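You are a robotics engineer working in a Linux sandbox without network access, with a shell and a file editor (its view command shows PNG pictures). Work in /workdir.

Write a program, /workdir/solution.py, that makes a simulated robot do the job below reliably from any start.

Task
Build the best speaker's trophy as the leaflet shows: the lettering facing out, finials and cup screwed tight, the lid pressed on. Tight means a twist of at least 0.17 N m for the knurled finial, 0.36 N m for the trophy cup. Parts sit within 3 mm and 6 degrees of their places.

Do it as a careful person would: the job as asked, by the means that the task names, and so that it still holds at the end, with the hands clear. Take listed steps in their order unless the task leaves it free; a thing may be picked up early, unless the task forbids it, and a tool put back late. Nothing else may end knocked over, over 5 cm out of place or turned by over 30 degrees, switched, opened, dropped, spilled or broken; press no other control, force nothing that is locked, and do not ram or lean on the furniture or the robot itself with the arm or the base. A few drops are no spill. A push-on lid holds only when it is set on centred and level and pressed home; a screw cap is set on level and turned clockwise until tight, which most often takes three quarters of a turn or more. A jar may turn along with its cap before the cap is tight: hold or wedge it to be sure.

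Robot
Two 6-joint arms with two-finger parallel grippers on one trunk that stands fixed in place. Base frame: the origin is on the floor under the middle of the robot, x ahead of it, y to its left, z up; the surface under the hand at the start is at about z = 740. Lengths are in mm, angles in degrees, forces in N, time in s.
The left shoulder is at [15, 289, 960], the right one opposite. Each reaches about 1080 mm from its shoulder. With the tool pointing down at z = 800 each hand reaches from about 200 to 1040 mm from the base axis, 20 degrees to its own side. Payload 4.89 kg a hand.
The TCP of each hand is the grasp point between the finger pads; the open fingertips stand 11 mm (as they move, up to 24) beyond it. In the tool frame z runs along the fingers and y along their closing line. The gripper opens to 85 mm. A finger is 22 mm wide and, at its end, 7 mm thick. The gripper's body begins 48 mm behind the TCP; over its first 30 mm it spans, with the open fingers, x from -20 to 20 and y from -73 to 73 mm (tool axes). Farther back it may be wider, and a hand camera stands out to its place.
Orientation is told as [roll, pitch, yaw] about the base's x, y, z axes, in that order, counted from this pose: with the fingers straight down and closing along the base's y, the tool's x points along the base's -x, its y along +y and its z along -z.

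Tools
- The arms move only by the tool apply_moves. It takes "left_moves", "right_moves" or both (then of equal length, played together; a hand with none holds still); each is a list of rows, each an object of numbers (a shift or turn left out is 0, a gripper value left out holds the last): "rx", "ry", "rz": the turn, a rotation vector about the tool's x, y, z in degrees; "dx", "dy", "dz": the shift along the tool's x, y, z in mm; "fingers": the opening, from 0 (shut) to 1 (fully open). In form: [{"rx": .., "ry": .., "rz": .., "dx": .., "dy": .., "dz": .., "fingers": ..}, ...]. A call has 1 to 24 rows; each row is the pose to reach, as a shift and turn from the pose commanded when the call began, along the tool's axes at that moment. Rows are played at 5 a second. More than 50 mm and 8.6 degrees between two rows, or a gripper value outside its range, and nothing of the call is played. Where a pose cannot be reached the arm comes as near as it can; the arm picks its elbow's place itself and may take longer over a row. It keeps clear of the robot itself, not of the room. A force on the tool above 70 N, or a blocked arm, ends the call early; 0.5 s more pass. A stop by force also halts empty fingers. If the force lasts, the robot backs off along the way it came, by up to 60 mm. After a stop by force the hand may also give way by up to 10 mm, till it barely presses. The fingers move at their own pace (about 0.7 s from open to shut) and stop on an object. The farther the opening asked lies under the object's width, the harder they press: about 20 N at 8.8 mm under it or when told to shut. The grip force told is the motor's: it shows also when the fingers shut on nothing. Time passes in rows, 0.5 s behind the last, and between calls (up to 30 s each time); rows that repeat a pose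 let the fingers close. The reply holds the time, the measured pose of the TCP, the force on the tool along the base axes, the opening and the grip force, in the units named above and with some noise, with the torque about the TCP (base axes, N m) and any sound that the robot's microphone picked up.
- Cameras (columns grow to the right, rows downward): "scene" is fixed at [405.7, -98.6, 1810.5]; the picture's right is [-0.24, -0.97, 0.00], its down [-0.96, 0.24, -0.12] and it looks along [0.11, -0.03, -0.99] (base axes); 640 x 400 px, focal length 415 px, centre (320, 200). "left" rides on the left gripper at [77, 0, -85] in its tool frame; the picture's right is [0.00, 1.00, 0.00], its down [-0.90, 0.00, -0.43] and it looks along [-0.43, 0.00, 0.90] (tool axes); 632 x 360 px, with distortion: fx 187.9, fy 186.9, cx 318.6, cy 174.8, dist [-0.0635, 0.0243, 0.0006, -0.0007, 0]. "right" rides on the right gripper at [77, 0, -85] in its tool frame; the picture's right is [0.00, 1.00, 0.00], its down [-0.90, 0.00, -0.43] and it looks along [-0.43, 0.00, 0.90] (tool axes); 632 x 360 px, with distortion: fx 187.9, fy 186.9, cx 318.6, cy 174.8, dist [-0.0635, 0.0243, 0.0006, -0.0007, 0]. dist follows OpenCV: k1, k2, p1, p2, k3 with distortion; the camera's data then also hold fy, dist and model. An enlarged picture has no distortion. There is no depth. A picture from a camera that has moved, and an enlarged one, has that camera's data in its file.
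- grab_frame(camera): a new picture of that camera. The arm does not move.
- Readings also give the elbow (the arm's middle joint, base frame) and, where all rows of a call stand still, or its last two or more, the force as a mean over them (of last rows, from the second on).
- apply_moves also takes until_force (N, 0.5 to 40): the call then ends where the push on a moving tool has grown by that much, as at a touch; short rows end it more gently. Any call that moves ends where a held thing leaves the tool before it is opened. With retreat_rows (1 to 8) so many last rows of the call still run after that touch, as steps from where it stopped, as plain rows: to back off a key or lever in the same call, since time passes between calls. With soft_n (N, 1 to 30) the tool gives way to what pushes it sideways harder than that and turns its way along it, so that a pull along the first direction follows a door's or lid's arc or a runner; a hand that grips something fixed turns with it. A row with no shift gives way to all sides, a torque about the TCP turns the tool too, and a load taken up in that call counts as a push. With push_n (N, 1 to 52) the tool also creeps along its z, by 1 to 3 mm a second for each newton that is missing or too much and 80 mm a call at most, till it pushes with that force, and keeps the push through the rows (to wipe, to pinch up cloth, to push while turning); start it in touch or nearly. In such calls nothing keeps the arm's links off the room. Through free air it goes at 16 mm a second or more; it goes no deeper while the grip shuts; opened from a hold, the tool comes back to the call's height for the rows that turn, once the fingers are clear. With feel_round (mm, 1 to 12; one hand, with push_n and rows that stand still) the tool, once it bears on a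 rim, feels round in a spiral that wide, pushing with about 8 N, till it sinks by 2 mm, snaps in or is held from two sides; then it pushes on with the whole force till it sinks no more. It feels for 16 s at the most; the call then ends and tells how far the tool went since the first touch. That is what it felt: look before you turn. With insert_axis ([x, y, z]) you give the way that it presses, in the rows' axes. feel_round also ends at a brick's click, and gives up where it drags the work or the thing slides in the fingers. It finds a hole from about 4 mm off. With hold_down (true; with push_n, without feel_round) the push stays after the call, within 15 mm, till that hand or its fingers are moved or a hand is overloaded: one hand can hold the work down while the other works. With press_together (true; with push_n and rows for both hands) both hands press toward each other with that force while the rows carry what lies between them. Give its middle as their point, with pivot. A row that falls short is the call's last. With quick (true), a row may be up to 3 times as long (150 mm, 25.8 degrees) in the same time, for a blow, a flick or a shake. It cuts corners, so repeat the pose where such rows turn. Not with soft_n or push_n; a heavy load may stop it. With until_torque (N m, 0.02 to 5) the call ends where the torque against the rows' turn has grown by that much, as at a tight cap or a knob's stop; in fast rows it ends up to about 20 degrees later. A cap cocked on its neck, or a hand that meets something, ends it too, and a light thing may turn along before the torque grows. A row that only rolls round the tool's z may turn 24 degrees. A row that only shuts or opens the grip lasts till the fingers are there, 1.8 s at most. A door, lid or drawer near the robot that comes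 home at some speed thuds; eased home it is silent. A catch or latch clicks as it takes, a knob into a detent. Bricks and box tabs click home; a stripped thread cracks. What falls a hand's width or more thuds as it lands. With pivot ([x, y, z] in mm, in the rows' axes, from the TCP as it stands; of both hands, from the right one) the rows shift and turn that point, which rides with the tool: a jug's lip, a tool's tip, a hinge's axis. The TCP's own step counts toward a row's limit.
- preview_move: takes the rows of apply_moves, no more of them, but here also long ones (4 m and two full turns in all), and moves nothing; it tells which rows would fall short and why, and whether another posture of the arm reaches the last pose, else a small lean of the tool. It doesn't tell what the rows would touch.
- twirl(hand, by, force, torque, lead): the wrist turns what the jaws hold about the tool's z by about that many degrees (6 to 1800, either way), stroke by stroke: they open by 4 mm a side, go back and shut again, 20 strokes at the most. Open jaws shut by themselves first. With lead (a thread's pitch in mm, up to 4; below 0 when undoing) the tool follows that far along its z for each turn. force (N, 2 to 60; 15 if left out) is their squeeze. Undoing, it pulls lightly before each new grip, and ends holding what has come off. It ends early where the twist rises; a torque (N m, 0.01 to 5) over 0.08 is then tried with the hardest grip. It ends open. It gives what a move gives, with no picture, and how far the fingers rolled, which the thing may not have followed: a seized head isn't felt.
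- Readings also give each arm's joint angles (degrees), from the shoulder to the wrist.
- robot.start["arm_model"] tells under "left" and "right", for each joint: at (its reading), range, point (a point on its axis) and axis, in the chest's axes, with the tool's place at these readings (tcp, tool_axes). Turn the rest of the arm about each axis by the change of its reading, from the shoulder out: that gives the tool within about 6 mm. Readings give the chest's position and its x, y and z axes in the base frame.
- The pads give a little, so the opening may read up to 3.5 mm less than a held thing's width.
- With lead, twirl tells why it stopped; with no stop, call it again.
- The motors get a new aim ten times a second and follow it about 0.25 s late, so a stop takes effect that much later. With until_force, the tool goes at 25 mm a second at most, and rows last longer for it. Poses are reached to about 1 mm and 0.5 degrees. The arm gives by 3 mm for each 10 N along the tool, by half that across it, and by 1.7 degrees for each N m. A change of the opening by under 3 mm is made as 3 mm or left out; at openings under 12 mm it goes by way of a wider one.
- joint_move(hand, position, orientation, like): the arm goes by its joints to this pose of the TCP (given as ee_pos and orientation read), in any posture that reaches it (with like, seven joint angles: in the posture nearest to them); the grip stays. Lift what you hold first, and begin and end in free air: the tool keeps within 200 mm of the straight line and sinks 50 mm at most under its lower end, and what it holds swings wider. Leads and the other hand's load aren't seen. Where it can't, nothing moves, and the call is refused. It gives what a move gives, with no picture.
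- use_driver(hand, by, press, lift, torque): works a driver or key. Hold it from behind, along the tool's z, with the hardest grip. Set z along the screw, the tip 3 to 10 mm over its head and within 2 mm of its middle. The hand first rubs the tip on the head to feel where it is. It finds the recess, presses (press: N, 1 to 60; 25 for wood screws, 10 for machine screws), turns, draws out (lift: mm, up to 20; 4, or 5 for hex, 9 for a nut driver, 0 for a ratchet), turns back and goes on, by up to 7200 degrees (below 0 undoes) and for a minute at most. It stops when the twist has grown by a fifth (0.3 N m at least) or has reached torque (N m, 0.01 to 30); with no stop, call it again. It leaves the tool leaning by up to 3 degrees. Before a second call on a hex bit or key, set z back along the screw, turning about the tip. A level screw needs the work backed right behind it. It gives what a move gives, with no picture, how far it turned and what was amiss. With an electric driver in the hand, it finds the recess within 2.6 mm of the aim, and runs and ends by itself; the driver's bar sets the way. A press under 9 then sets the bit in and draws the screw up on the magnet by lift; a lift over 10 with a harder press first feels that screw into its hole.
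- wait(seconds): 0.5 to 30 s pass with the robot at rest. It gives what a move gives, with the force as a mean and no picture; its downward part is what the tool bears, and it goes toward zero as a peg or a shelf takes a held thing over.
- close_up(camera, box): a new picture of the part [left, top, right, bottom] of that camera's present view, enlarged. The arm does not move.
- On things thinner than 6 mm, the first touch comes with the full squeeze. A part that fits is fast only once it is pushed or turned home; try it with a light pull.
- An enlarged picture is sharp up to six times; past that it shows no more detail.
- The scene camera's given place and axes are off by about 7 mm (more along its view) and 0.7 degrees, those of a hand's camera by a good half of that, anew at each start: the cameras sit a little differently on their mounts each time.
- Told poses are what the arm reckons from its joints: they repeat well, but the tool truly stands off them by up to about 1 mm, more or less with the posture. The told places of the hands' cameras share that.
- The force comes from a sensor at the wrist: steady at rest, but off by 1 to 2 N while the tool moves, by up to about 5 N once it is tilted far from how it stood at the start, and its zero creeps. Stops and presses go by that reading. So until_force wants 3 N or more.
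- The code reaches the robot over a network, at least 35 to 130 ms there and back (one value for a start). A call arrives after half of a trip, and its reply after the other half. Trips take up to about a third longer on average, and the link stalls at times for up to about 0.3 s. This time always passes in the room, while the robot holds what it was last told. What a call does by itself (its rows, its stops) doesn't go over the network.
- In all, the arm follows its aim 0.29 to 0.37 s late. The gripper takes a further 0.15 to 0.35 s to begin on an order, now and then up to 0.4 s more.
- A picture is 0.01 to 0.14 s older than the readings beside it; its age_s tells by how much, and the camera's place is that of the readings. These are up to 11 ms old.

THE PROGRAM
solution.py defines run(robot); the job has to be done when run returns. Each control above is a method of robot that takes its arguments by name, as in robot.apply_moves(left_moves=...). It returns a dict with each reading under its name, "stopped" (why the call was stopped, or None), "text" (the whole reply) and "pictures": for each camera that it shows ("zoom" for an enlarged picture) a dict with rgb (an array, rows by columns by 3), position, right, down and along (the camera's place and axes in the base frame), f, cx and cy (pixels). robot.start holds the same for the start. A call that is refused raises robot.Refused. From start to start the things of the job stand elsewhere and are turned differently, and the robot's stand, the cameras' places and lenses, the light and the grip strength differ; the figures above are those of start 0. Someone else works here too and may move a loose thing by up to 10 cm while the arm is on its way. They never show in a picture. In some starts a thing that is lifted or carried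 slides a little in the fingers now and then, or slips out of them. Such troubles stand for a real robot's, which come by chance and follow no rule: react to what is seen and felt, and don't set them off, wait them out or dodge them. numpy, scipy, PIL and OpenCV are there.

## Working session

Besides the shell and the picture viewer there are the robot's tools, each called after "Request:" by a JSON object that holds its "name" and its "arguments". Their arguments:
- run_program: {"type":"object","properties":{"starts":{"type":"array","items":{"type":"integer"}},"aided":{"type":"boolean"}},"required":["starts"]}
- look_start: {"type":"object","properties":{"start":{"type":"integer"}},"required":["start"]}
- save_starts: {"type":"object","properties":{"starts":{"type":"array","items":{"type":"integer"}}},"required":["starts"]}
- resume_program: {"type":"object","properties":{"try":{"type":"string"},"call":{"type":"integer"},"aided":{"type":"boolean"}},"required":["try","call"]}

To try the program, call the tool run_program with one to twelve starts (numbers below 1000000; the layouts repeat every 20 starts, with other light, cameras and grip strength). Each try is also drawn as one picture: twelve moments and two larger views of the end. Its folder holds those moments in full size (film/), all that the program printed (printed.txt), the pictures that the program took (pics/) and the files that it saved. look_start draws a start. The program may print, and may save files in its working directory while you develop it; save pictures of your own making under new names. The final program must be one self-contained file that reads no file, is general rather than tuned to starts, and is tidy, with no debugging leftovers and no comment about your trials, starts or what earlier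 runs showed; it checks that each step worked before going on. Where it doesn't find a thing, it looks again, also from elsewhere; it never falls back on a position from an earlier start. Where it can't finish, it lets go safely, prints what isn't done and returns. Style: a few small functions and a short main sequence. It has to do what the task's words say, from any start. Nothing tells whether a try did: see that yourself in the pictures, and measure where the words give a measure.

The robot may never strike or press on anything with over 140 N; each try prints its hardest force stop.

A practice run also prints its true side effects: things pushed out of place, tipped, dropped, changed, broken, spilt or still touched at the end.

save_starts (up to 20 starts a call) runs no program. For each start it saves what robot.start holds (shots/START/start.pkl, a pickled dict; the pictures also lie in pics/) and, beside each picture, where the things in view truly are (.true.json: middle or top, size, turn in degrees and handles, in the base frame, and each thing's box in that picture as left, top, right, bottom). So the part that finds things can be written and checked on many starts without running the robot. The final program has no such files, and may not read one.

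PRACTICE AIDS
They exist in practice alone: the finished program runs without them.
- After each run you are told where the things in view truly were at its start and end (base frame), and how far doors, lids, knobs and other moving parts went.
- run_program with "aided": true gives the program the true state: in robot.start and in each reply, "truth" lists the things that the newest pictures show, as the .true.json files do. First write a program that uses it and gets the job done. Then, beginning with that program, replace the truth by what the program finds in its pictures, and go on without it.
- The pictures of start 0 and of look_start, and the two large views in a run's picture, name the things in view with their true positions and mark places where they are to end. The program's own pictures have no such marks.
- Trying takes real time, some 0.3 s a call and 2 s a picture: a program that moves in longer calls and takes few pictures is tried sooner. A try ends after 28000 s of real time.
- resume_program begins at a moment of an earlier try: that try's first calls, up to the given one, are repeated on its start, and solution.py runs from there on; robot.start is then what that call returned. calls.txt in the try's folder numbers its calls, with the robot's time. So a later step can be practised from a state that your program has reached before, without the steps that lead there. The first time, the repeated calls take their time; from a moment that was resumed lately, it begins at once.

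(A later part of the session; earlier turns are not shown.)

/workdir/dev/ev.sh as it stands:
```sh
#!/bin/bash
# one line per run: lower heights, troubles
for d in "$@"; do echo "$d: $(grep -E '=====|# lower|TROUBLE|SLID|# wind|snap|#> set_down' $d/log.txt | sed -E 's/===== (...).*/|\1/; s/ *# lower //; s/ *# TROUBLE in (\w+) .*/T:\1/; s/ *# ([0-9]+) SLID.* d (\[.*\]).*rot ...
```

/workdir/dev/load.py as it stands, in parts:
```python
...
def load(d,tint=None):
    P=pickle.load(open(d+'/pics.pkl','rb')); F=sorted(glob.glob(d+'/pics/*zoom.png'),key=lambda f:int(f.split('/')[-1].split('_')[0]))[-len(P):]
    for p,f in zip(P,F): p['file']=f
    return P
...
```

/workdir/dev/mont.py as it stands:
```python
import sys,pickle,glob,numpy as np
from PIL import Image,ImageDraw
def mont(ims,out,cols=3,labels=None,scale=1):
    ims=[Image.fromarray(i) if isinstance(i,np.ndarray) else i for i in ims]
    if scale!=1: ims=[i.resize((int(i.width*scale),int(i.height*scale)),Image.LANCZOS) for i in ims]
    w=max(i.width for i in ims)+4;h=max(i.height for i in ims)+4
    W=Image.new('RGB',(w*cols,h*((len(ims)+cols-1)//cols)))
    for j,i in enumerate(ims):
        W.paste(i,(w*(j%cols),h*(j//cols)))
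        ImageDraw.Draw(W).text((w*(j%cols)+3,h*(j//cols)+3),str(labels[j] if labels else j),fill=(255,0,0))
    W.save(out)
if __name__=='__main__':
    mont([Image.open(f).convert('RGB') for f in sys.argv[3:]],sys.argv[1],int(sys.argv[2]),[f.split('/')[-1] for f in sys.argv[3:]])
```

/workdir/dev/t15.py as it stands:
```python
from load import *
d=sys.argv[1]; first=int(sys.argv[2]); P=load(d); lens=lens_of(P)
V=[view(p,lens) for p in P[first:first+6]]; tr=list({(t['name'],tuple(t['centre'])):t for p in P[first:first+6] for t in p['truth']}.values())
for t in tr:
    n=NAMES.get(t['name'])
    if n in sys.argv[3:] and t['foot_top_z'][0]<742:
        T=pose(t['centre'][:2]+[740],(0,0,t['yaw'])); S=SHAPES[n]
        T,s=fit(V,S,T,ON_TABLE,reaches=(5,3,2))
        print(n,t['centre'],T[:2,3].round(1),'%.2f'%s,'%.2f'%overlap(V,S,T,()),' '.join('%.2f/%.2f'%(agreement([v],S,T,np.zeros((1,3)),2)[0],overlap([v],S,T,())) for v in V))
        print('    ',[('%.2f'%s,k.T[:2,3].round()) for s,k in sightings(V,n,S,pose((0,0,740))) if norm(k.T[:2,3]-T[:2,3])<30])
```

Request:
{"name": "run_program", "arguments": {"starts": [88,97,98,99,83,94,81,82,84,87,89,90], "aided": true}}

```text
start 88: the program ran to its end; ended at 795 s after 298 calls; force stops 0; side effects: none; picture: runs/018_start88/film.png
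truly, at the start (base frame, mm): trophy base middle [551.0, -167.0, 806.0], turned 86.0 degrees; engraved plate middle [698.0, -126.0, 761.0], turned -100.0 degrees; speech bubble middle [683.0, -206.0, 771.0], turned -100.0 degrees; column foot middle [389.0, -66.0, 745.0], turned -150.0 degrees; trophy column middle [402.0, 25.0, 774.0], turned 8.0 degrees; column foot middle [486.0, 6.0, 745.0], turned 164.0 degrees; trophy column middle [456.0, -234.0, 774.0], turned 136.0 degrees; marble shelf middle [651.0, 78.0, 762.0], turned -121.0 degrees; short riser middle [515.0, -381.0, 751.0], turned -143.0 degrees; knurled finial middle [459.0, -121.0, 753.0], turned -87.0 degrees; knurled finial middle [544.0, -304.0, 753.0], turned -1.0 degrees; trophy cup middle [686.0, -385.0, 769.0], turned 90.0 degrees; trophy lid middle [387.0, -366.0, 769.0], turned 128.0 degrees; plate holder middle [692.0, -157.0, 748.0], turned -100.0 degrees; leaflet middle [861.0, -130.0, 873.0], turned -90.0 degrees
truly, at the end (base frame, mm): trophy base middle [550.0, -168.0, 806.0], turned 86.0 degrees; engraved plate middle [583.0, -171.0, 788.0], turned 86.0 degrees; speech bubble middle [538.0, -167.0, 783.0], turned 86.0 degrees; column foot middle [534.0, -222.0, 773.0], turned -69.0 degrees; trophy column middle [542.0, -112.0, 812.0], turned 18.0 degrees; column foot middle [542.0, -112.0, 773.0], turned -142.0 degrees; trophy column middle [534.0, -222.0, 812.0], turned 171.0 degrees; marble shelf middle [538.0, -167.0, 868.0], turned -94.0 degrees; short riser middle [538.0, -167.0, 869.0], turned -102.0 degrees; knurled finial middle [542.0, -112.0, 871.0], turned -64.0 degrees; knurled finial middle [534.0, -222.0, 871.0], turned 46.0 degrees; trophy cup middle [538.0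, -167.0, 909.0], turned -94.0 degrees; trophy lid middle [538.0, -167.0, 960.0], turned 153.0 degrees; lamp reflector middle [513.0, 713.0, 748.0], turned -180.0 degrees
The trophy is built.

start 97: the program ran to its end; ended at 848 s after 312 calls; force stops 0; side effects: none; picture: runs/018_start97/film.png
truly, at the start (base frame, mm): trophy base middle [599.0, -141.0, 806.0], turned -97.0 degrees; engraved plate middle [698.0, -53.0, 761.0], turned -84.0 degrees; speech bubble middle [707.0, -135.0, 771.0], turned -84.0 degrees; column foot middle [679.0, 35.0, 745.0], turned 94.0 degrees; trophy column middle [466.0, -227.0, 774.0], turned -159.0 degrees; column foot middle [454.0, 35.0, 745.0], turned 22.0 degrees; trophy column middle [611.0, 15.0, 774.0], turned -20.0 degrees; marble shelf middle [802.0, 123.0, 762.0], turned -178.0 degrees; short riser middle [722.0, -294.0, 751.0], turned 82.0 degrees; knurled finial middle [453.0, -100.0, 753.0], turned -125.0 degrees; knurled finial middle [667.0, -391.0, 753.0], turned -150.0 degrees; trophy cup middle [528.0, -314.0, 769.0], turned -151.0 degrees; trophy lid middle [511.0, -438.0, 769.0], turned -44.0 degrees; plate holder middle [701.0, -85.0, 748.0], turned -84.0 degrees; leaflet middle [881.0, -196.0, 873.0], turned -88.0 degrees
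truly, at the end (base frame, mm): trophy base middle [599.0, -141.0, 806.0], turned -96.0 degrees; engraved plate middle [566.0, -137.0, 788.0], turned -96.0 degrees; speech bubble middle [610.0, -142.0, 783.0], turned -96.0 degrees; column foot middle [604.0, -197.0, 773.0], turned -43.0 degrees; trophy column middle [604.0, -197.0, 812.0], turned -118.0 degrees; column foot middle [616.0, -88.0, 773.0], turned 45.0 degrees; trophy column middle [617.0, -88.0, 812.0], turned -7.0 degrees; marble shelf middle [611.0, -142.0, 868.0], turned -96.0 degrees; short riser middle [611.0, -142.0, 869.0], turned 107.0 degrees; knurled finial middle [604.0, -197.0, 871.0], turned -159.0 degrees; knurled finial middle [617.0, -88.0, 871.0], turned -116.0 degrees; trophy cup middle [611.0, -142.0, 909.0], turned -104.0 degrees; trophy lid middle [611.0, -142.0, 960.0], turned -20.0 degrees
Trying the shelf again: no shelf was found.
The trophy is built.

start 98: the program ran to its end; ended at 794 s after 304 calls; force stops 0; side effects: none; picture: runs/018_start98/film.png
truly, at the start (base frame, mm): trophy base middle [547.0, -118.0, 806.0], turned 119.0 degrees; engraved plate middle [726.0, -34.0, 761.0], turned -95.0 degrees; speech bubble middle [719.0, -116.0, 771.0], turned -95.0 degrees; column foot middle [650.0, 103.0, 745.0], turned 92.0 degrees; trophy column middle [423.0, -131.0, 774.0], turned -115.0 degrees; column foot middle [496.0, 116.0, 745.0], turned -138.0 degrees; trophy column middle [394.0, 150.0, 774.0], turned 102.0 degrees; marble shelf middle [643.0, 216.0, 762.0], turned 5.0 degrees; short riser middle [669.0, -258.0, 751.0], turned -12.0 degrees; knurled finial middle [459.0, 47.0, 753.0], turned 103.0 degrees; knurled finial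 middle [319.0, -344.0, 753.0], turned -18.0 degrees; trophy cup middle [578.0, -352.0, 769.0], turned -108.0 degrees; trophy lid middle [665.0, -367.0, 769.0], turned -180.0 degrees; plate holder middle [723.0, -66.0, 748.0], turned -95.0 degrees; leaflet middle [870.0, -95.0, 873.0], turned -91.0 degrees
truly, at the end (base frame, mm): trophy base middle [547.0, -117.0, 806.0], turned 118.0 degrees; engraved plate middle [577.0, -101.0, 788.0], turned 118.0 degrees; speech bubble middle [537.0, -122.0, 783.0], turned 118.0 degrees; column foot middle [511.0, -74.0, 773.0], turned -134.0 degrees; trophy column middle [563.0, -171.0, 812.0], turned -164.0 degrees; column foot middle [563.0, -171.0, 773.0], turned 125.0 degrees; trophy column middle [511.0, -74.0, 812.0], turned 36.0 degrees; marble shelf middle [538.0, -123.0, 868.0], turned -62.0 degrees; short riser middle [537.0, -122.0, 869.0], turned 17.0 degrees; knurled finial middle [511.0, -74.0, 871.0], turned 79.0 degrees; knurled finial middle [563.0, -171.0, 871.0], turned -12.0 degrees; trophy cup middle [538.0, -123.0, 909.0], turned 122.0 degrees; trophy lid middle [538.0, -123.0, 960.0], turned -164.0 degrees
The trophy is built.

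start 99: the program ran to its end; ended at 910 s after 329 calls; force stops 0; side effects: none; picture: runs/018_start99/film.png
truly, at the start (base frame, mm): trophy base middle [447.0, -74.0, 806.0], turned 62.0 degrees; engraved plate middle [688.0, -132.0, 761.0], turned -91.0 degrees; speech bubble middle [686.0, -214.0, 771.0], turned -91.0 degrees; column foot middle [531.0, 87.0, 745.0], turned -34.0 degrees; trophy column middle [619.0, -255.0, 774.0], turned 14.0 degrees; column foot middle [403.0, 207.0, 745.0], turned -164.0 degrees; trophy column middle [569.0, -92.0, 774.0], turned -37.0 degrees; marble shelf middle [643.0, 221.0, 762.0], turned -79.0 degrees; short riser middle [288.0, -276.0, 751.0], turned 131.0 degrees; knurled finial middle [564.0, -441.0, 753.0], turned 68.0 degrees; knurled finial middle [572.0, -181.0, 753.0], turned 72.0 degrees; trophy cup middle [522.0, -323.0, 769.0], turned -171.0 degrees; trophy lid middle [652.0, -389.0, 769.0], turned -5.0 degrees; leaflet middle [852.0, -79.0, 873.0], turned -85.0 degrees; plate holder middle [687.0, -164.0, 748.0], turned -91.0 degrees
truly, at the end (base frame, mm): trophy base middle [447.0, -75.0, 806.0], turned 65.0 degrees; engraved plate middle [477.0, -89.0, 788.0], turned 65.0 degrees; speech bubble middle [436.0, -70.0, 783.0], turned 65.0 degrees; column foot middle [459.0, -20.0, 773.0], turned -13.0 degrees; trophy column middle [460.0, -20.0, 812.0], turned 51.0 degrees; column foot middle [413.0, -120.0, 773.0], turned -173.0 degrees; trophy column middle [413.0, -120.0, 812.0], turned -17.0 degrees; marble shelf middle [437.0, -70.0, 868.0], turned -115.0 degrees; short riser middle [436.0, -70.0, 869.0], turned 170.0 degrees; knurled finial middle [460.0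, -20.0, 871.0], turned 70.0 degrees; knurled finial middle [413.0, -120.0, 871.0], turned 68.0 degrees; trophy cup middle [437.0, -70.0, 909.0], turned -122.0 degrees; trophy lid middle [437.0, -70.0, 960.0], turned 46.0 degrees
Trying the finial again: the fingers missed the finial.
The trophy is built.

start 83: the program ran to its end; ended at 790 s after 296 calls; force stops 0; side effects: none; picture: runs/018_start83/film.png
truly, at the start (base frame, mm): trophy base middle [569.0, -177.0, 806.0], turned 85.0 degrees; engraved plate middle [689.0, -124.0, 761.0], turned -93.0 degrees; speech bubble middle [684.0, -206.0, 771.0], turned -93.0 degrees; column foot middle [626.0, 180.0, 745.0], turned 143.0 degrees; trophy column middle [698.0, -25.0, 774.0], turned -24.0 degrees; column foot middle [529.0, 56.0, 745.0], turned 108.0 degrees; trophy column middle [636.0, 85.0, 774.0], turned -48.0 degrees; marble shelf middle [351.0, -18.0, 762.0], turned -98.0 degrees; short riser middle [466.0, -240.0, 751.0], turned -1.0 degrees; knurled finial middle [404.0, -307.0, 753.0], turned -61.0 degrees; knurled finial middle [431.0, 42.0, 753.0], turned 101.0 degrees; trophy cup middle [618.0, -331.0, 769.0], turned 162.0 degrees; trophy lid middle [334.0, -269.0, 769.0], turned -82.0 degrees; plate holder middle [687.0, -156.0, 748.0], turned -93.0 degrees; leaflet middle [872.0, -107.0, 873.0], turned -90.0 degrees
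truly, at the end (base frame, mm): trophy base middle [568.0, -177.0, 806.0], turned 85.0 degrees; engraved plate middle [601.0, -179.0, 788.0], turned 85.0 degrees; speech bubble middle [556.0, -176.0, 783.0], turned 85.0 degrees; column foot middle [560.0, -122.0, 773.0], turned 109.0 degrees; trophy column middle [551.0, -231.0, 812.0], turned -15.0 degrees; column foot middle [551.0, -231.0, 773.0], turned 105.0 degrees; trophy column middle [560.0, -121.0, 812.0], turned -24.0 degrees; marble shelf middle [557.0, -176.0, 868.0], turned -95.0 degrees; short riser middle [556.0, -176.0, 869.0], turned -123.0 degrees; knurled finial middle [560.0, -121.0, 871.0], turned -59.0 degrees; knurled finial middle [552.0, -231.0, 871.0], turned 56.0 degrees; trophy cup middle [557.0, -176.0, 909.0], turned -93.0 degrees; trophy lid middle [557.0, -176.0, 960.0], turned -73.0 degrees
The trophy is built.

start 94: the program ran to its end; ended at 793 s after 299 calls; force stops 0; side effects: none; picture: runs/018_start94/film.png
truly, at the start (base frame, mm): trophy base middle [499.0, -74.0, 806.0], turned -37.0 degrees; engraved plate middle [646.0, -77.0, 761.0], turned -95.0 degrees; speech bubble middle [639.0, -159.0, 771.0], turned -95.0 degrees; column foot middle [564.0, 67.0, 745.0], turned 17.0 degrees; trophy column middle [601.0, 208.0, 774.0], turned 149.0 degrees; column foot middle [421.0, 144.0, 745.0], turned -131.0 degrees; trophy column middle [348.0, -3.0, 774.0], turned 95.0 degrees; marble shelf middle [691.0, 92.0, 762.0], turned 89.0 degrees; short riser middle [468.0, -216.0, 751.0], turned 164.0 degrees; knurled finial middle [723.0, -311.0, 753.0], turned -123.0 degrees; knurled finial middle [607.0, -226.0, 753.0], turned -73.0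 degrees; trophy cup middle [424.0, -343.0, 769.0], turned -60.0 degrees; trophy lid middle [617.0, -328.0, 769.0], turned 2.0 degrees; plate holder middle [643.0, -109.0, 748.0], turned -95.0 degrees; leaflet middle [858.0, -24.0, 873.0], turned -87.0 degrees
truly, at the end (base frame, mm): trophy base middle [499.0, -75.0, 806.0], turned -36.0 degrees; engraved plate middle [479.0, -101.0, 788.0], turned -37.0 degrees; speech bubble middle [506.0, -65.0, 783.0], turned -36.0 degrees; column foot middle [550.0, -98.0, 773.0], turned -19.0 degrees; trophy column middle [461.0, -32.0, 812.0], turned 101.0 degrees; column foot middle [461.0, -32.0, 773.0], turned -62.0 degrees; trophy column middle [550.0, -98.0, 812.0], turned 44.0 degrees; marble shelf middle [506.0, -65.0, 868.0], turned -36.0 degrees; short riser middle [505.0, -65.0, 869.0], turned 176.0 degrees; knurled finial middle [462.0, -32.0, 871.0], turned -105.0 degrees; knurled finial middle [550.0, -98.0, 871.0], turned -90.0 degrees; trophy cup middle [506.0, -65.0, 909.0], turned -34.0 degrees; trophy lid middle [506.0, -65.0, 960.0], turned 26.0 degrees
The trophy is built.

start 81: the program ran to its end; ended at 781 s after 290 calls; force stops 0; side effects: none; picture: runs/018_start81/film.png
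truly, at the start (base frame, mm): trophy base middle [555.0, -111.0, 806.0], turned 117.0 degrees; engraved plate middle [677.0, -71.0, 761.0], turned -85.0 degrees; speech bubble middle [684.0, -152.0, 771.0], turned -85.0 degrees; column foot middle [467.0, 105.0, 745.0], turned -85.0 degrees; trophy column middle [422.0, 2.0, 774.0], turned 146.0 degrees; column foot middle [568.0, 73.0, 745.0], turned -77.0 degrees; trophy column middle [430.0, -229.0, 774.0], turned -8.0 degrees; marble shelf middle [722.0, 74.0, 762.0], turned -92.0 degrees; short riser middle [595.0, -325.0, 751.0], turned 54.0 degrees; knurled finial middle [540.0, -382.0, 753.0], turned -16.0 degrees; knurled finial middle [702.0, -242.0, 753.0], turned 84.0 degrees; trophy cup middle [356.0, -151.0, 769.0], turned 160.0 degrees; trophy lid middle [664.0, -307.0, 769.0], turned -176.0 degrees; plate holder middle [680.0, -102.0, 748.0], turned -85.0 degrees; leaflet middle [875.0, -77.0, 873.0], turned -92.0 degrees
truly, at the end (base frame, mm): trophy base middle [555.0, -111.0, 806.0], turned 117.0 degrees; engraved plate middle [585.0, -96.0, 788.0], turned 116.0 degrees; speech bubble middle [544.0, -117.0, 783.0], turned 116.0 degrees; column foot middle [520.0, -67.0, 773.0], turned -32.0 degrees; trophy column middle [520.0, -67.0, 812.0], turned 85.0 degrees; column foot middle [569.0, -166.0, 773.0], turned -155.0 degrees; trophy column middle [569.0, -165.0, 812.0], turned -42.0 degrees; marble shelf middle [545.0, -116.0, 868.0], turned 117.0 degrees; short riser middle [544.0, -116.0, 869.0], turned 80.0 degrees; knurled finial middle [519.0, -67.0, 871.0], turned 18.0 degrees; knurled finial middle [569.0, -165.0, 871.0], turned 81.0 degrees; trophy cup middle [545.0, -116.0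, 909.0], turned 119.0 degrees; trophy lid middle [545.0, -116.0, 960.0], turned -164.0 degrees
The trophy is built.

start 82: the program ran to its end; ended at 780 s after 295 calls; force stops 0; side effects: none; picture: runs/018_start82/film.png
truly, at the start (base frame, mm): trophy base middle [457.0, -81.0, 806.0], turned -3.0 degrees; engraved plate middle [647.0, -78.0, 761.0], turned -87.0 degrees; speech bubble middle [651.0, -160.0, 771.0], turned -87.0 degrees; column foot middle [434.0, -173.0, 745.0], turned -15.0 degrees; trophy column middle [337.0, 60.0, 774.0], turned -169.0 degrees; column foot middle [582.0, -236.0, 745.0], turned 8.0 degrees; trophy column middle [502.0, 22.0, 774.0], turned 163.0 degrees; marble shelf middle [653.0, 44.0, 762.0], turned 11.0 degrees; short riser middle [468.0, -270.0, 751.0], turned 169.0 degrees; knurled finial middle [641.0, -236.0, 753.0], turned 133.0 degrees; knurled finial middle [354.0, -227.0, 753.0], turned -177.0 degrees; trophy cup middle [569.0, -318.0, 769.0], turned -159.0 degrees; trophy lid middle [612.0, -418.0, 769.0], turned -135.0 degrees; plate holder middle [648.0, -110.0, 748.0], turned -87.0 degrees; leaflet middle [863.0, -83.0, 873.0], turned -95.0 degrees
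truly, at the end (base frame, mm): trophy base middle [457.0, -81.0, 806.0], turned -2.0 degrees; engraved plate middle [456.0, -113.0, 788.0], turned -2.0 degrees; speech bubble middle [458.0, -69.0, 783.0], turned -2.0 degrees; column foot middle [513.0, -71.0, 773.0], turned 85.0 degrees; trophy column middle [513.0, -71.0, 812.0], turned 175.0 degrees; column foot middle [403.0, -66.0, 773.0], turned -4.0 degrees; trophy column middle [402.0, -66.0, 812.0], turned 149.0 degrees; marble shelf middle [458.0, -69.0, 868.0], turned -2.0 degrees; short riser middle [458.0, -69.0, 869.0], turned -161.0 degrees; knurled finial middle [513.0, -71.0, 871.0], turned 102.0 degrees; knurled finial middle [403.0, -66.0, 871.0], turned -173.0 degrees; trophy cup middle [458.0, -69.0, 909.0], turned 168.0 degrees; trophy lid middle [458.0, -69.0, 960.0], turned -91.0 degrees
The trophy is built.

start 84: the program ran to its end; ended at 854 s after 308 calls; force stops 0; side effects: none; picture: runs/018_start84/film.png
truly, at the start (base frame, mm): trophy base middle [494.0, -102.0, 806.0], turned -163.0 degrees; engraved plate middle [681.0, -35.0, 761.0], turned -92.0 degrees; speech bubble middle [678.0, -117.0, 771.0], turned -92.0 degrees; column foot middle [611.0, 17.0, 745.0], turned -173.0 degrees; trophy column middle [514.0, 92.0, 774.0], turned 107.0 degrees; column foot middle [491.0, 156.0, 745.0], turned 59.0 degrees; trophy column middle [383.0, 54.0, 774.0], turned 79.0 degrees; marble shelf middle [636.0, 91.0, 762.0], turned 0.0 degrees; short riser middle [538.0, -218.0, 751.0], turned 24.0 degrees; knurled finial middle [445.0, -325.0, 753.0], turned -105.0 degrees; knurled finial middle [568.0, -331.0, 753.0], turned -174.0 degrees; trophy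 cup middle [743.0, -404.0, 769.0], turned -177.0 degrees; trophy lid middle [655.0, -261.0, 769.0], turned -72.0 degrees; plate holder middle [679.0, -67.0, 748.0], turned -92.0 degrees; leaflet middle [855.0, -42.0, 873.0], turned -87.0 degrees
truly, at the end (base frame, mm): trophy base middle [494.0, -102.0, 806.0], turned -163.0 degrees; engraved plate middle [485.0, -71.0, 788.0], turned -163.0 degrees; speech bubble middle [497.0, -114.0, 783.0], turned -163.0 degrees; column foot middle [550.0, -98.0, 773.0], turned -126.0 degrees; trophy column middle [550.0, -97.0, 812.0], turned 93.0 degrees; column foot middle [445.0, -131.0, 773.0], turned 29.0 degrees; trophy column middle [446.0, -130.0, 812.0], turned 50.0 degrees; marble shelf middle [498.0, -113.0, 868.0], turned 17.0 degrees; short riser middle [498.0, -113.0, 869.0], turned -61.0 degrees; knurled finial middle [445.0, -130.0, 871.0], turned -94.0 degrees; knurled finial middle [550.0, -97.0, 871.0], turned -162.0 degrees; trophy cup middle [498.0, -113.0, 909.0], turned -163.0 degrees; trophy lid middle [498.0, -114.0, 960.0], turned -57.0 degrees
Trying the cup again: the cup is not where it was.
The trophy is built.

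start 87: the program ran to its end; ended at 753 s after 284 calls; force stops 0; side effects: none; picture: runs/018_start87/film.png
truly, at the start (base frame, mm): trophy base middle [594.0, -109.0, 806.0], turned -87.0 degrees; engraved plate middle [705.0, -102.0, 761.0], turned -79.0 degrees; speech bubble middle [720.0, -183.0, 771.0], turned -79.0 degrees; column foot middle [412.0, -6.0, 745.0], turned -149.0 degrees; trophy column middle [409.0, -305.0, 774.0], turned -72.0 degrees; column foot middle [355.0, 101.0, 745.0], turned 19.0 degrees; trophy column middle [337.0, 22.0, 774.0], turned 80.0 degrees; marble shelf middle [582.0, 146.0, 762.0], turned -149.0 degrees; short riser middle [462.0, -181.0, 751.0], turned -17.0 degrees; knurled finial middle [733.0, -361.0, 753.0], turned -26.0 degrees; knurled finial middle [458.0, -417.0, 753.0], turned -173.0 degrees; trophy cup middle [562.0, -271.0, 769.0], turned -142.0 degrees; trophy lid middle [676.0, -269.0, 769.0], turned -87.0 degrees; plate holder middle [711.0, -133.0, 748.0], turned -79.0 degrees
truly, at the end (base frame, mm): trophy base middle [595.0, -109.0, 806.0], turned -87.0 degrees; engraved plate middle [562.0, -111.0, 788.0], turned -87.0 degrees; speech bubble middle [607.0, -108.0, 783.0], turned -87.0 degrees; column foot middle [610.0, -163.0, 773.0], turned 124.0 degrees; trophy column middle [604.0, -54.0, 812.0], turned -17.0 degrees; column foot middle [604.0, -54.0, 773.0], turned 41.0 degrees; trophy column middle [610.0, -164.0, 812.0], turned 102.0 degrees; marble shelf middle [607.0, -109.0, 868.0], turned -87.0 degrees; short riser middle [607.0, -109.0, 869.0], turned -29.0 degrees; knurled finial middle [604.0, -54.0, 871.0], turned -3.0 degrees; knurled finial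 middle [609.0, -164.0, 871.0], turned -150.0 degrees; trophy cup middle [607.0, -109.0, 909.0], turned -85.0 degrees; trophy lid middle [607.0, -109.0, 960.0], turned -70.0 degrees
The trophy is built.

start 89: the program ran to its end; ended at 873 s after 324 calls; force stops 0; side effects: none; picture: runs/018_start89/film.png
truly, at the start (base frame, mm): trophy base middle [434.0, -168.0, 806.0], turned -178.0 degrees; engraved plate middle [704.0, 3.0, 761.0], turned -96.0 degrees; speech bubble middle [696.0, -79.0, 771.0], turned -96.0 degrees; column foot middle [470.0, 110.0, 745.0], turned -177.0 degrees; trophy column middle [521.0, 20.0, 774.0], turned -143.0 degrees; column foot middle [425.0, 191.0, 745.0], turned -167.0 degrees; trophy column middle [436.0, 40.0, 774.0], turned 22.0 degrees; marble shelf middle [646.0, 159.0, 762.0], turned 77.0 degrees; short riser middle [613.0, -161.0, 751.0], turned 17.0 degrees; knurled finial middle [437.0, -298.0, 753.0], turned -159.0 degrees; knurled finial middle [730.0, -197.0, 753.0], turned -63.0 degrees; trophy cup middle [467.0, -368.0, 769.0], turned -5.0 degrees; trophy lid middle [622.0, -245.0, 769.0], turned -153.0 degrees; plate holder middle [701.0, -29.0, 748.0], turned -96.0 degrees
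truly, at the end (base frame, mm): trophy base middle [434.0, -168.0, 806.0], turned -178.0 degrees; engraved plate middle [433.0, -135.0, 788.0], turned -178.0 degrees; speech bubble middle [434.0, -180.0, 783.0], turned -178.0 degrees; column foot middle [380.0, -182.0, 773.0], turned 172.0 degrees; trophy column middle [489.0, -178.0, 812.0], turned -159.0 degrees; column foot middle [489.0, -178.0, 773.0], turned 151.0 degrees; trophy column middle [380.0, -182.0, 812.0], turned -5.0 degrees; marble shelf middle [435.0, -180.0, 868.0], turned 2.0 degrees; short riser middle [435.0, -180.0, 869.0], turned -14.0 degrees; knurled finial middle [489.0, -178.0, 871.0], turned 137.0 degrees; knurled finial middle [379.0, -182.0, 871.0], turned -70.0 degrees; trophy cup middle [435.0, -180.0, 909.0], turned 3.0 degrees; trophy lid middle [435.0, -180.0, 960.0], turned -138.0 degrees
Trying the shelf again: the shelf slid in the fingers.
The trophy is built.

start 90: the program ran to its end; ended at 814 s after 295 calls; force stops 0; side effects: none; picture: runs/018_start90/film.png
truly, at the start (base frame, mm): trophy base middle [404.0, -107.0, 806.0], turned -69.0 degrees; engraved plate middle [651.0, -187.0, 761.0], turned -99.0 degrees; speech bubble middle [637.0, -268.0, 771.0], turned -99.0 degrees; column foot middle [615.0, -52.0, 745.0], turned -84.0 degrees; trophy column middle [455.0, 109.0, 774.0], turned 82.0 degrees; column foot middle [640.0, 133.0, 745.0], turned -147.0 degrees; trophy column middle [619.0, 225.0, 774.0], turned -99.0 degrees; marble shelf middle [659.0, 52.0, 762.0], turned 180.0 degrees; short riser middle [530.0, -154.0, 751.0], turned -9.0 degrees; knurled finial middle [540.0, -376.0, 753.0], turned 163.0 degrees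; knurled finial middle [547.0, -36.0, 753.0], turned 179.0 degrees; trophy cup middle [645.0, -398.0, 769.0], turned -80.0 degrees; trophy lid middle [510.0, -266.0, 769.0], turned -53.0 degrees; plate holder middle [645.0, -219.0, 748.0], turned -99.0 degrees; leaflet middle [867.0, -134.0, 873.0], turned -94.0 degrees
truly, at the end (base frame, mm): trophy base middle [404.0, -107.0, 806.0], turned -69.0 degrees; engraved plate middle [372.0, -118.0, 788.0], turned -69.0 degrees; speech bubble middle [414.0, -103.0, 783.0], turned -69.0 degrees; column foot middle [395.0, -51.0, 773.0], turned -28.0 degrees; trophy column middle [434.0, -154.0, 812.0], turned -2.0 degrees; column foot middle [434.0, -154.0, 773.0], turned -126.0 degrees; trophy column middle [395.0, -51.0, 812.0], turned -76.0 degrees; marble shelf middle [414.0, -102.0, 868.0], turned -69.0 degrees; short riser middle [415.0, -102.0, 869.0], turned -23.0 degrees; knurled finial middle [396.0, -51.0, 871.0], turned -151.0 degrees; knurled finial middle [434.0, -154.0, 871.0], turned 162.0 degrees; trophy cup middle [414.0, -102.0, 909.0], turned -76.0 degrees; trophy lid middle [414.0, -102.0, 960.0], turned -33.0 degrees
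The trophy is built.
```

```bash
cd /workdir; dev/ev.sh runs/018* | cut -c10-; cd dev; python scan.py ../runs/018*; cd ..; for s in 88 97 82 98; do sed -n '/===== cup/,/===== lid/p' runs/018_start$s/log.txt | grep -B3 -A2 '# wind' | cut -c1-330; done
```

```text
start81: |pla 0.1 |bub 0.1 |foo -0.2 |foo -0.1 |col -0.0 |col 0.1 |she 0.3 |fin -0.1 w2157 |fin -0.0 w2171 |ris -0.0 |cup -0.2 w1079 |lid -0.6 snap13 
start82: |pla 0.1 |bub -1.0 |foo 0.3 |foo 0.4 |col -0.4 |col 0.1 |she -0.4 |fin -0.1 w2150 |fin -0.1 w2151 |ris -1.0 |cup -0.0 w1085 |lid -0.7 snap24 
start83: |pla -0.1 |bub -0.5 |foo 0.1 |foo -0.6 |col 0.2 |col -0.0 |she 0.1 |fin -0.0 w2153 |fin 0.1 w2161 w1 |ris -0.3 |cup -0.4 w1082 |lid -0.1 snap13 
start84: |pla -0.1 |bub -0.2 |foo -0.1 |foo 0.2 |col -0.0 |col -0.0 |she 1.9 |fin -0.2 w2145 |fin -0.2 w2156 |ris -0.1 |cup T:take -0.2 w1074 |lid -0.5 snap24 
start87: |pla 0.2 |bub -0.0 |foo -0.0 |foo 0.2 |col 0.1 |col 0.2 |she -0.0 |fin -0.2 w705 w1435 |fin -0.0 w2155 |ris 0.0 |cup -0.4 w1076 |lid -0.3 snap14 
start88: |pla 0.2 |bub -0.1 |foo 0.1 |foo 0.1 |col -0.0 |col -0.0 |she -0.0 |fin -0.2 w2154 |fin DOWN -0.1 -0.2 w2147 |ris -0.1 |cup -0.0 w1077 |lid -0.5 snap14 
start89: |pla -0.1 |bub 0.3 |foo 0.1 |foo 0.1 |col 0.1 |col 0.1 |she SLID54[ 0.7 0. -3.2]r0.3 T:put DOWN -0.6 0.2 |fin -0.1 w2155 |fin -0.4 w2150 |ris -0.5 |cup -0.0 w1080 |lid -0.2 snap15 
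start90: |pla 0.2 |bub -0.1 |foo -0.1 |foo -1.5 |col 0.1 |col -0.1 |she 0.2 |fin -0.1 w1781 w345 |fin -0.1 w2149 w1 |ris -0.4 |cup -0.2 w1085 |lid -0.3 snap22 
start94: |pla 0.1 |bub -0.0 |foo 0.2 |foo -0.5 |col -0.2 |col -0.7 |she 0.1 |fin -0.0 w884 w1274 |fin -0.1 w33 w2117 |ris -0.3 |cup -0.1 w1074 |lid -0.5 snap21 
start97: |pla 0.1 |bub 0.1 |foo 0.3 |foo -0.1 |col 0.3 |col -0.0 |she T:pick DOWN -0.1 -0.0 |fin 0.1 w990 w1150 |fin 0.3 w602 w1548 |ris -0.0 |cup -0.2 w1084 |lid -0.2 snap23 
start98: |pla -0.3 |bub -0.3 |foo 0.5 |foo -0.5 |col 0.4 |col -0.0 |she -0.3 |fin DOWN 0.1 -0.2 w2155 |fin -0.2 w2166 |ris -0.0 |cup -0.0 w1074 |lid -0.5 snap15 
start99: |pla 0.1 |bub -0.5 |foo -0.1 |foo 0.1 |col -0.2 |col -0.2 |she 0.2 |fin T:take -0.2 w2139 |fin 0.1 w2150 |ris DOWN SLID82[ 3. -0. -5.2]r5.8 -3.8 -0.0 |cup -0.1 w1087 |lid -0.4 snap21 
start81 
start82 
start83 
start84 75:cup now [ 759. -328.  769.] t0
start87 
start88 66:finial now [ 380. -110.  753.] t0
start89 53:shelf slid [-0. -0.  3.] t0; 56:shelf now [439.  39. 762.] t0
start90 
start94 
start97 60:shelf now [590. 130. 762.] t0
start98 60:finial now [ 410. -320.  753.] t0
start99 58:finial now [ 483. -393.  753.] t0; 83:riser now [ 437. -439.  751.] t0
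t730.3 turn 539.1 -166.9 929.9 -157.7 -0.3 0.2 g52.4/39 F 2.0 2.5 2.7 Q -0.23 -0.31 0.07 j171 
t733.6 turn 539.1 -167.1 929.7 22.6 0.1 0.1 g85.2/0 F 0.5 0.5 0.0 Q -0.06 0.08 -0.01 j-9 
t737.1 turn 538.8 -167.4 929.6 -80.2 0.1 0.2 g52.4/39 F -0.2 0.4 1.6 Q -0.02 -0.04 -0.19 j94 !! stopped in row 8 the torque grew by the amount asked
  # wind 1077
t749.7 screw 538.7 -167.4 929.7 -93.2 0.1 0.2 g65.6/0 F -0.2 0.5 -0.3 Q -0.07 -0.02 -0.01 j107 !! fingers rolled: 8.0 | strokes: 2 | stopped: the twist at the wrist rose to the torque asked for
  # screw 
t777.7 turn 610.9 -142.5 930.8 -156.8 -0.0 -0.2 g52.4/40 F -0.8 -2.1 3.1 Q 0.44 -0.03 0.09 j171 
t781.1 turn 610.7 -142.3 930.9 23.1 -0.1 0.0 g85.2/0 F -0.3 -1.1 0.1 Q 0.15 -0.01 0.02 j-9 
t784.8 turn 610.7 -142.6 930.7 -91.9 -0.0 -0.1 g51.6/38 F 0.8 -0.7 0.2 Q 0.15 0.06 -0.82 j106 !! stopped in row 9 the torque grew by the amount asked
  # wind 1084
t797.4 screw 610.7 -142.3 930.8 -90.6 -0.0 -0.1 g64.8/0 F -0.1 -1.5 0.5 Q 0.22 0.01 0.04 j105 !! fingers rolled: 0.0 | strokes: 2 | stopped: the twist at the wrist rose to the torque asked for
  # screw 
t708.9 turn 457.9 -69.3 930.9 -144.5 -0.3 0.0 g52.8/38 F 1.1 -0.2 3.8 Q 0.05 0.32 0.06 j171 
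t712.1 turn 458.3 -69.4 930.6 35.6 0.4 0.2 g85.2/0 F 0.6 -0.4 1.1 Q 0.04 0.08 0.00 j-9 
t714.7 turn 458.1 -69.4 930.3 2.2 0.4 0.3 g51.5/35 F -0.5 -0.9 1.8 Q 0.18 0.10 -0.92 j24 !! stopped in row 5 the torque grew by the amount asked
  # wind 1085
t727.0 screw 458.5 -69.4 930.4 1.5 0.4 0.1 g64.8/0 F 0.2 0.3 1.5 Q -0.06 0.04 -0.01 j25 !! fingers rolled: 0.0 | strokes: 2 | stopped: the twist at the wrist rose to the torque asked for
  # screw 
t728.7 turn 536.8 -122.5 931.0 -152.6 -0.1 0.2 g52.5/34 F -3.2 -1.8 2.9 Q -0.26 -0.21 0.08 j171 
t732.3 turn 537.0 -122.0 930.2 27.3 -0.0 0.0 g85.1/0 F 0.1 -0.3 0.0 Q 0.04 0.01 0.00 j-9 
t735.9 turn 537.1 -122.1 930.2 -46.3 -0.1 0.1 g52.5/34 F 0.3 0.0 0.3 Q -0.08 -0.09 -0.16 j64 !! stopped in row 6 the torque grew by the amount asked
  # wind 1074
t748.3 screw 537.0 -121.8 930.3 -60.8 -0.1 0.1 g65.6/0 F -0.2 -0.5 -0.3 Q 0.08 -0.04 0.01 j79 !! fingers rolled: 9.0 | strokes: 2 | stopped: the twist at the wrist rose to the torque asked for
  # screw 
```

```bash
cd /workdir; grep -E '=====|sight (trophy|base)' runs/018_start99/log.txt | awk '/=====/{printf "\n%s", $2} /sight/{printf " [%s %s]", $5, $(NF-2)}'; echo; grep -hE 'torque grew' runs/01[78]*/log.txt | awk '{printf "%s ", $17}'; echo; sed -n '/===== shelf/,/# put/p' runs/018_start84/log.txt | tail -8 | cut -c1-200; grep -E 'scores|survey' runs/018_start97/log.txt | cut -c1-250; cd dev; export OMP_NUM_THREADS=1; python t15.py ../runs/018_start97 7 shelf;  grep -hE 'sight ' ../runs/018*/log.txt | sort -k5 -n | head -8
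```

```text
plate [0.89 0.1] [0.75 -0.1]
bubble [0.83 0.1] [0.69 -0.1]
foot [0.81 -0.0] [0.72 0.2]
foot [0.80 -0.1] [0.70 -0.4]
column [0.72 0.4] [0.74 -0.0]
column [0.82 0.0] [0.80 -0.1]
shelf [0.72 0.0] [0.79 0.0]
finial [0.73 0.1] [0.82 -0.4]
finial [0.81 0.2] [0.83 -0.3]
riser [0.80 0.3] [0.84 -0.2]
cup [0.77 0.0] [0.80 3.5]
lid [0.70 0.2] [0.71 -0.2]
-0.07 -0.19 -0.38 -0.03 -0.04 -0.13 -0.81 -0.10 -0.10 -0.38 -0.13 -0.07 -0.11 -0.11 -0.19 -0.92 -0.20 -0.06 -0.18 -0.06 -0.08 -0.15 -0.22 0.03 -0.02 -0.13 -0.19 -0.11 -0.07 -0.19 -0.09 -0.06 -0.31 -0.03 -0.12 -0.05 -0.11 -0.52 -0.02 -0.01 -0.01 -0.05 -0.20 -0.01 -0.06 0.01 -0.08 -0.82 -0.06 -0.07 -0.16 -0.04 -0.07 -0.98 
t348.9 trave 498.1 -114.2 934.7 17.3 -0.2 -0.1 g52.0/28 F -0.1 0.3 -2.1 Q -0.03 -0.01 -0.01 j3 
t350.6 put 498.4 -113.9 904.4 17.3 -0.2 -0.1 g52.0/27 F -0.1 0.3 -1.9 Q -0.05 -0.02 0.01 j3 
t354.2 lower 498.4 -113.9 881.8 17.2 -0.2 -0.1 g52.0/28 F -1.2 0.6 -2.8 Q -0.09 -0.03 -0.03 j3 !! stopped in row 15 TOUCH
t356.9 lower 498.0 -113.7 870.7 17.3 -0.1 0.0 g52.0/28 F -0.1 0.4 3.5 Q -0.02 0.01 0.02 j3 
t358.5 lower 497.9 -113.7 870.8 17.3 -0.1 -0.1 g52.0/28 F -0.2 0.7 -1.4 Q -0.07 -0.03 0.02 j3 !! stopped in row 5 TOUCH
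t361.2 lower 498.1 -113.5 870.7 17.3 -0.1 0.0 g52.0/28 F -0.6 0.2 3.8 Q -0.02 -0.02 0.01 j3 
  # lower 1.9
  # put 
  # scores bas0.70*
  # scores foo0.97* col0.92* col0.88* foo0.88* fin0.87* lid0.87* fin0.86* ris0.79* cup0.76* bas0.62* hol0.61* fin0.41 ris0.40 fin0.32 ris0.30
  # survey base(599,-141) foot(454,35) column(611,15) column(467,-227) foot(679,35) finial(453,-100) lid(511,-438) finial(667,-391) riser(721,-294) cup(528,-314) holder(701,-85) plate(698,-53) bubble(706,-135) leaflet(886,-194)
  # scores fin0.92* lid0.87* fin0.84* ris0.76* cup0.74* she0.71* hol0.65* bas0.52* fin0.32
  # survey base(600,-142) finial(667,-391) lid(511,-439) finial(453,-100) riser(721,-294) cup(527,-314) shelf(802,123) holder(701,-85) leaflet(886,-194)
shelf [802.0, 123.0, 762.0] [801.6 123.4] 0.76 0.00 0.67/0.00 0.00/0.00 0.00/0.00 0.83/0.00 0.00/0.00 0.00/0.00
     []
  # 75 sight cup 0.05 d [-0.6 20.8 -0. ] yaw 0.3 rot 0.0
  # 86 sight trophy 0.62 d [ 0.2 -0.2  0. ] yaw 0.3 rot 0.0
  # 86 sight trophy 0.62 d [-0. -0. -0.] yaw -0.0 rot 0.0
  # 83 sight trophy 0.66 d [-0.3  0.3  0. ] yaw -0.0 rot 0.0
  # 32 sight trophy 0.68 d [ 0.  -0.2 -0. ] yaw 0.0 rot 0.0
  # 32 sight trophy 0.68 d [ 0.4 -0.   0. ] yaw -0.0 rot 0.0
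  # 83 sight trophy 0.68 d [ 0.1 -0.4  0. ] yaw -0.1 rot 0.0
  # 86 sight trophy 0.68 d [-0.1  0.4  0. ] yaw 0.1 rot 0.0
```

```bash
cd /workdir; sed -n '/===== cup/,/===== lid/p' runs/018_start99/log.txt | tail -22 | cut -c1-200; cd dev; python mont.py ../tmp/m.png 2 ../runs/018_start99/n082* ../runs/018_start99/n081* ../runs/018_start97/pics/*zoom.png 2>/dev/null; python - <<'EOF'
from load import *
P=load('../runs/018_start97')
ims=[Image.open(f).convert('RGB') for f in glob.glob('../runs/018_start99/n08[12]*')+[P[7]['file'],P[10]['file']]]
mont(ims,'../tmp/m.png',2)
EOF
```

```text
  # put 
t799.8 turn 437.1 -68.4 933.0 -142.9 0.1 0.0 g52.4/38 F -1.3 0.5 3.2 Q -0.12 0.00 0.06 j171 
t803.1 turn 437.5 -68.5 933.0 36.8 -0.2 0.1 g85.3/0 F 0.6 1.1 0.4 Q -0.10 0.08 -0.01 j-9 
t807.7 turn 436.2 -69.2 932.6 -142.9 -0.0 0.0 g52.7/38 F -5.2 -0.3 3.0 Q -0.16 -0.02 0.07 j171 
t811.5 turn 437.1 -68.5 931.6 36.8 0.1 0.2 g85.3/0 F 0.3 1.3 -0.3 Q -0.14 0.04 0.02 j-9 
t815.5 turn 436.4 -68.8 931.4 -143.0 -0.0 0.2 g52.4/37 F -3.0 1.9 3.5 Q -0.08 0.07 0.04 j171 
t819.3 turn 436.9 -69.0 931.5 36.9 -0.0 0.0 g85.3/0 F 0.6 1.5 -0.3 Q -0.18 0.07 0.00 j-9 
t823.9 turn 436.9 -68.5 931.1 -143.1 -0.1 0.0 g52.4/38 F -0.1 0.5 2.9 Q -0.05 0.00 0.06 j171 
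t827.1 turn 437.3 -68.6 930.0 36.8 0.1 0.2 g85.3/0 F -0.3 1.0 0.1 Q -0.11 -0.06 -0.02 j-9 
t831.7 turn 436.5 -68.9 929.7 -143.1 -0.0 0.1 g52.4/38 F -4.0 -0.7 3.3 Q -0.10 0.11 0.06 j171 
t835.5 turn 437.1 -69.2 929.9 36.8 0.2 -0.1 g85.3/0 F 0.1 1.3 -0.2 Q -0.15 0.00 0.00 j-9 
t839.3 turn 436.4 -68.9 929.0 -116.0 0.1 -0.1 g51.7/37 F -1.4 1.2 1.0 Q -0.14 0.02 -0.98 j144 !! stopped in row 10 the torque grew by the amount asked
  # wind 1087
t859.7 screw 436.6 -69.1 930.5 -63.7 0.1 0.0 g64.9/0 F 0.8 1.9 -0.4 Q -0.23 0.11 -0.02 j92 !! fingers rolled: 0.0 | strokes: 2 | stopped: the twist at the wrist rose to the torque asked for
  # screw 
t860.8 open_ 436.6 -69.1 930.5 -63.7 0.1 0.0 g68.0/0 F 1.0 1.7 0.0 Q -0.20 0.13 -0.02 j92 
t862.6 let_g 436.4 -69.1 980.7 -63.7 0.1 0.0 g68.0/0 F 0.5 1.4 -0.2 Q -0.14 0.05 -0.02 j92 
t864.9 trave 349.6 -22.7 1075.6 -27.6 15.0 -0.3 g68.0/0 F 1.0 1.2 0.0 Q -0.14 0.13 -0.08 j72 
  # 94 sight trophy 0.80 d [-0.1 -0.1 -0. ] yaw 3.5 rot 0.0
  # 94 check cup 0.78 d [ 0.2 -0.5 -1. ] yaw -5.9 rot 0.1
  # check 
===== lid (0, 12, 191.5)
```

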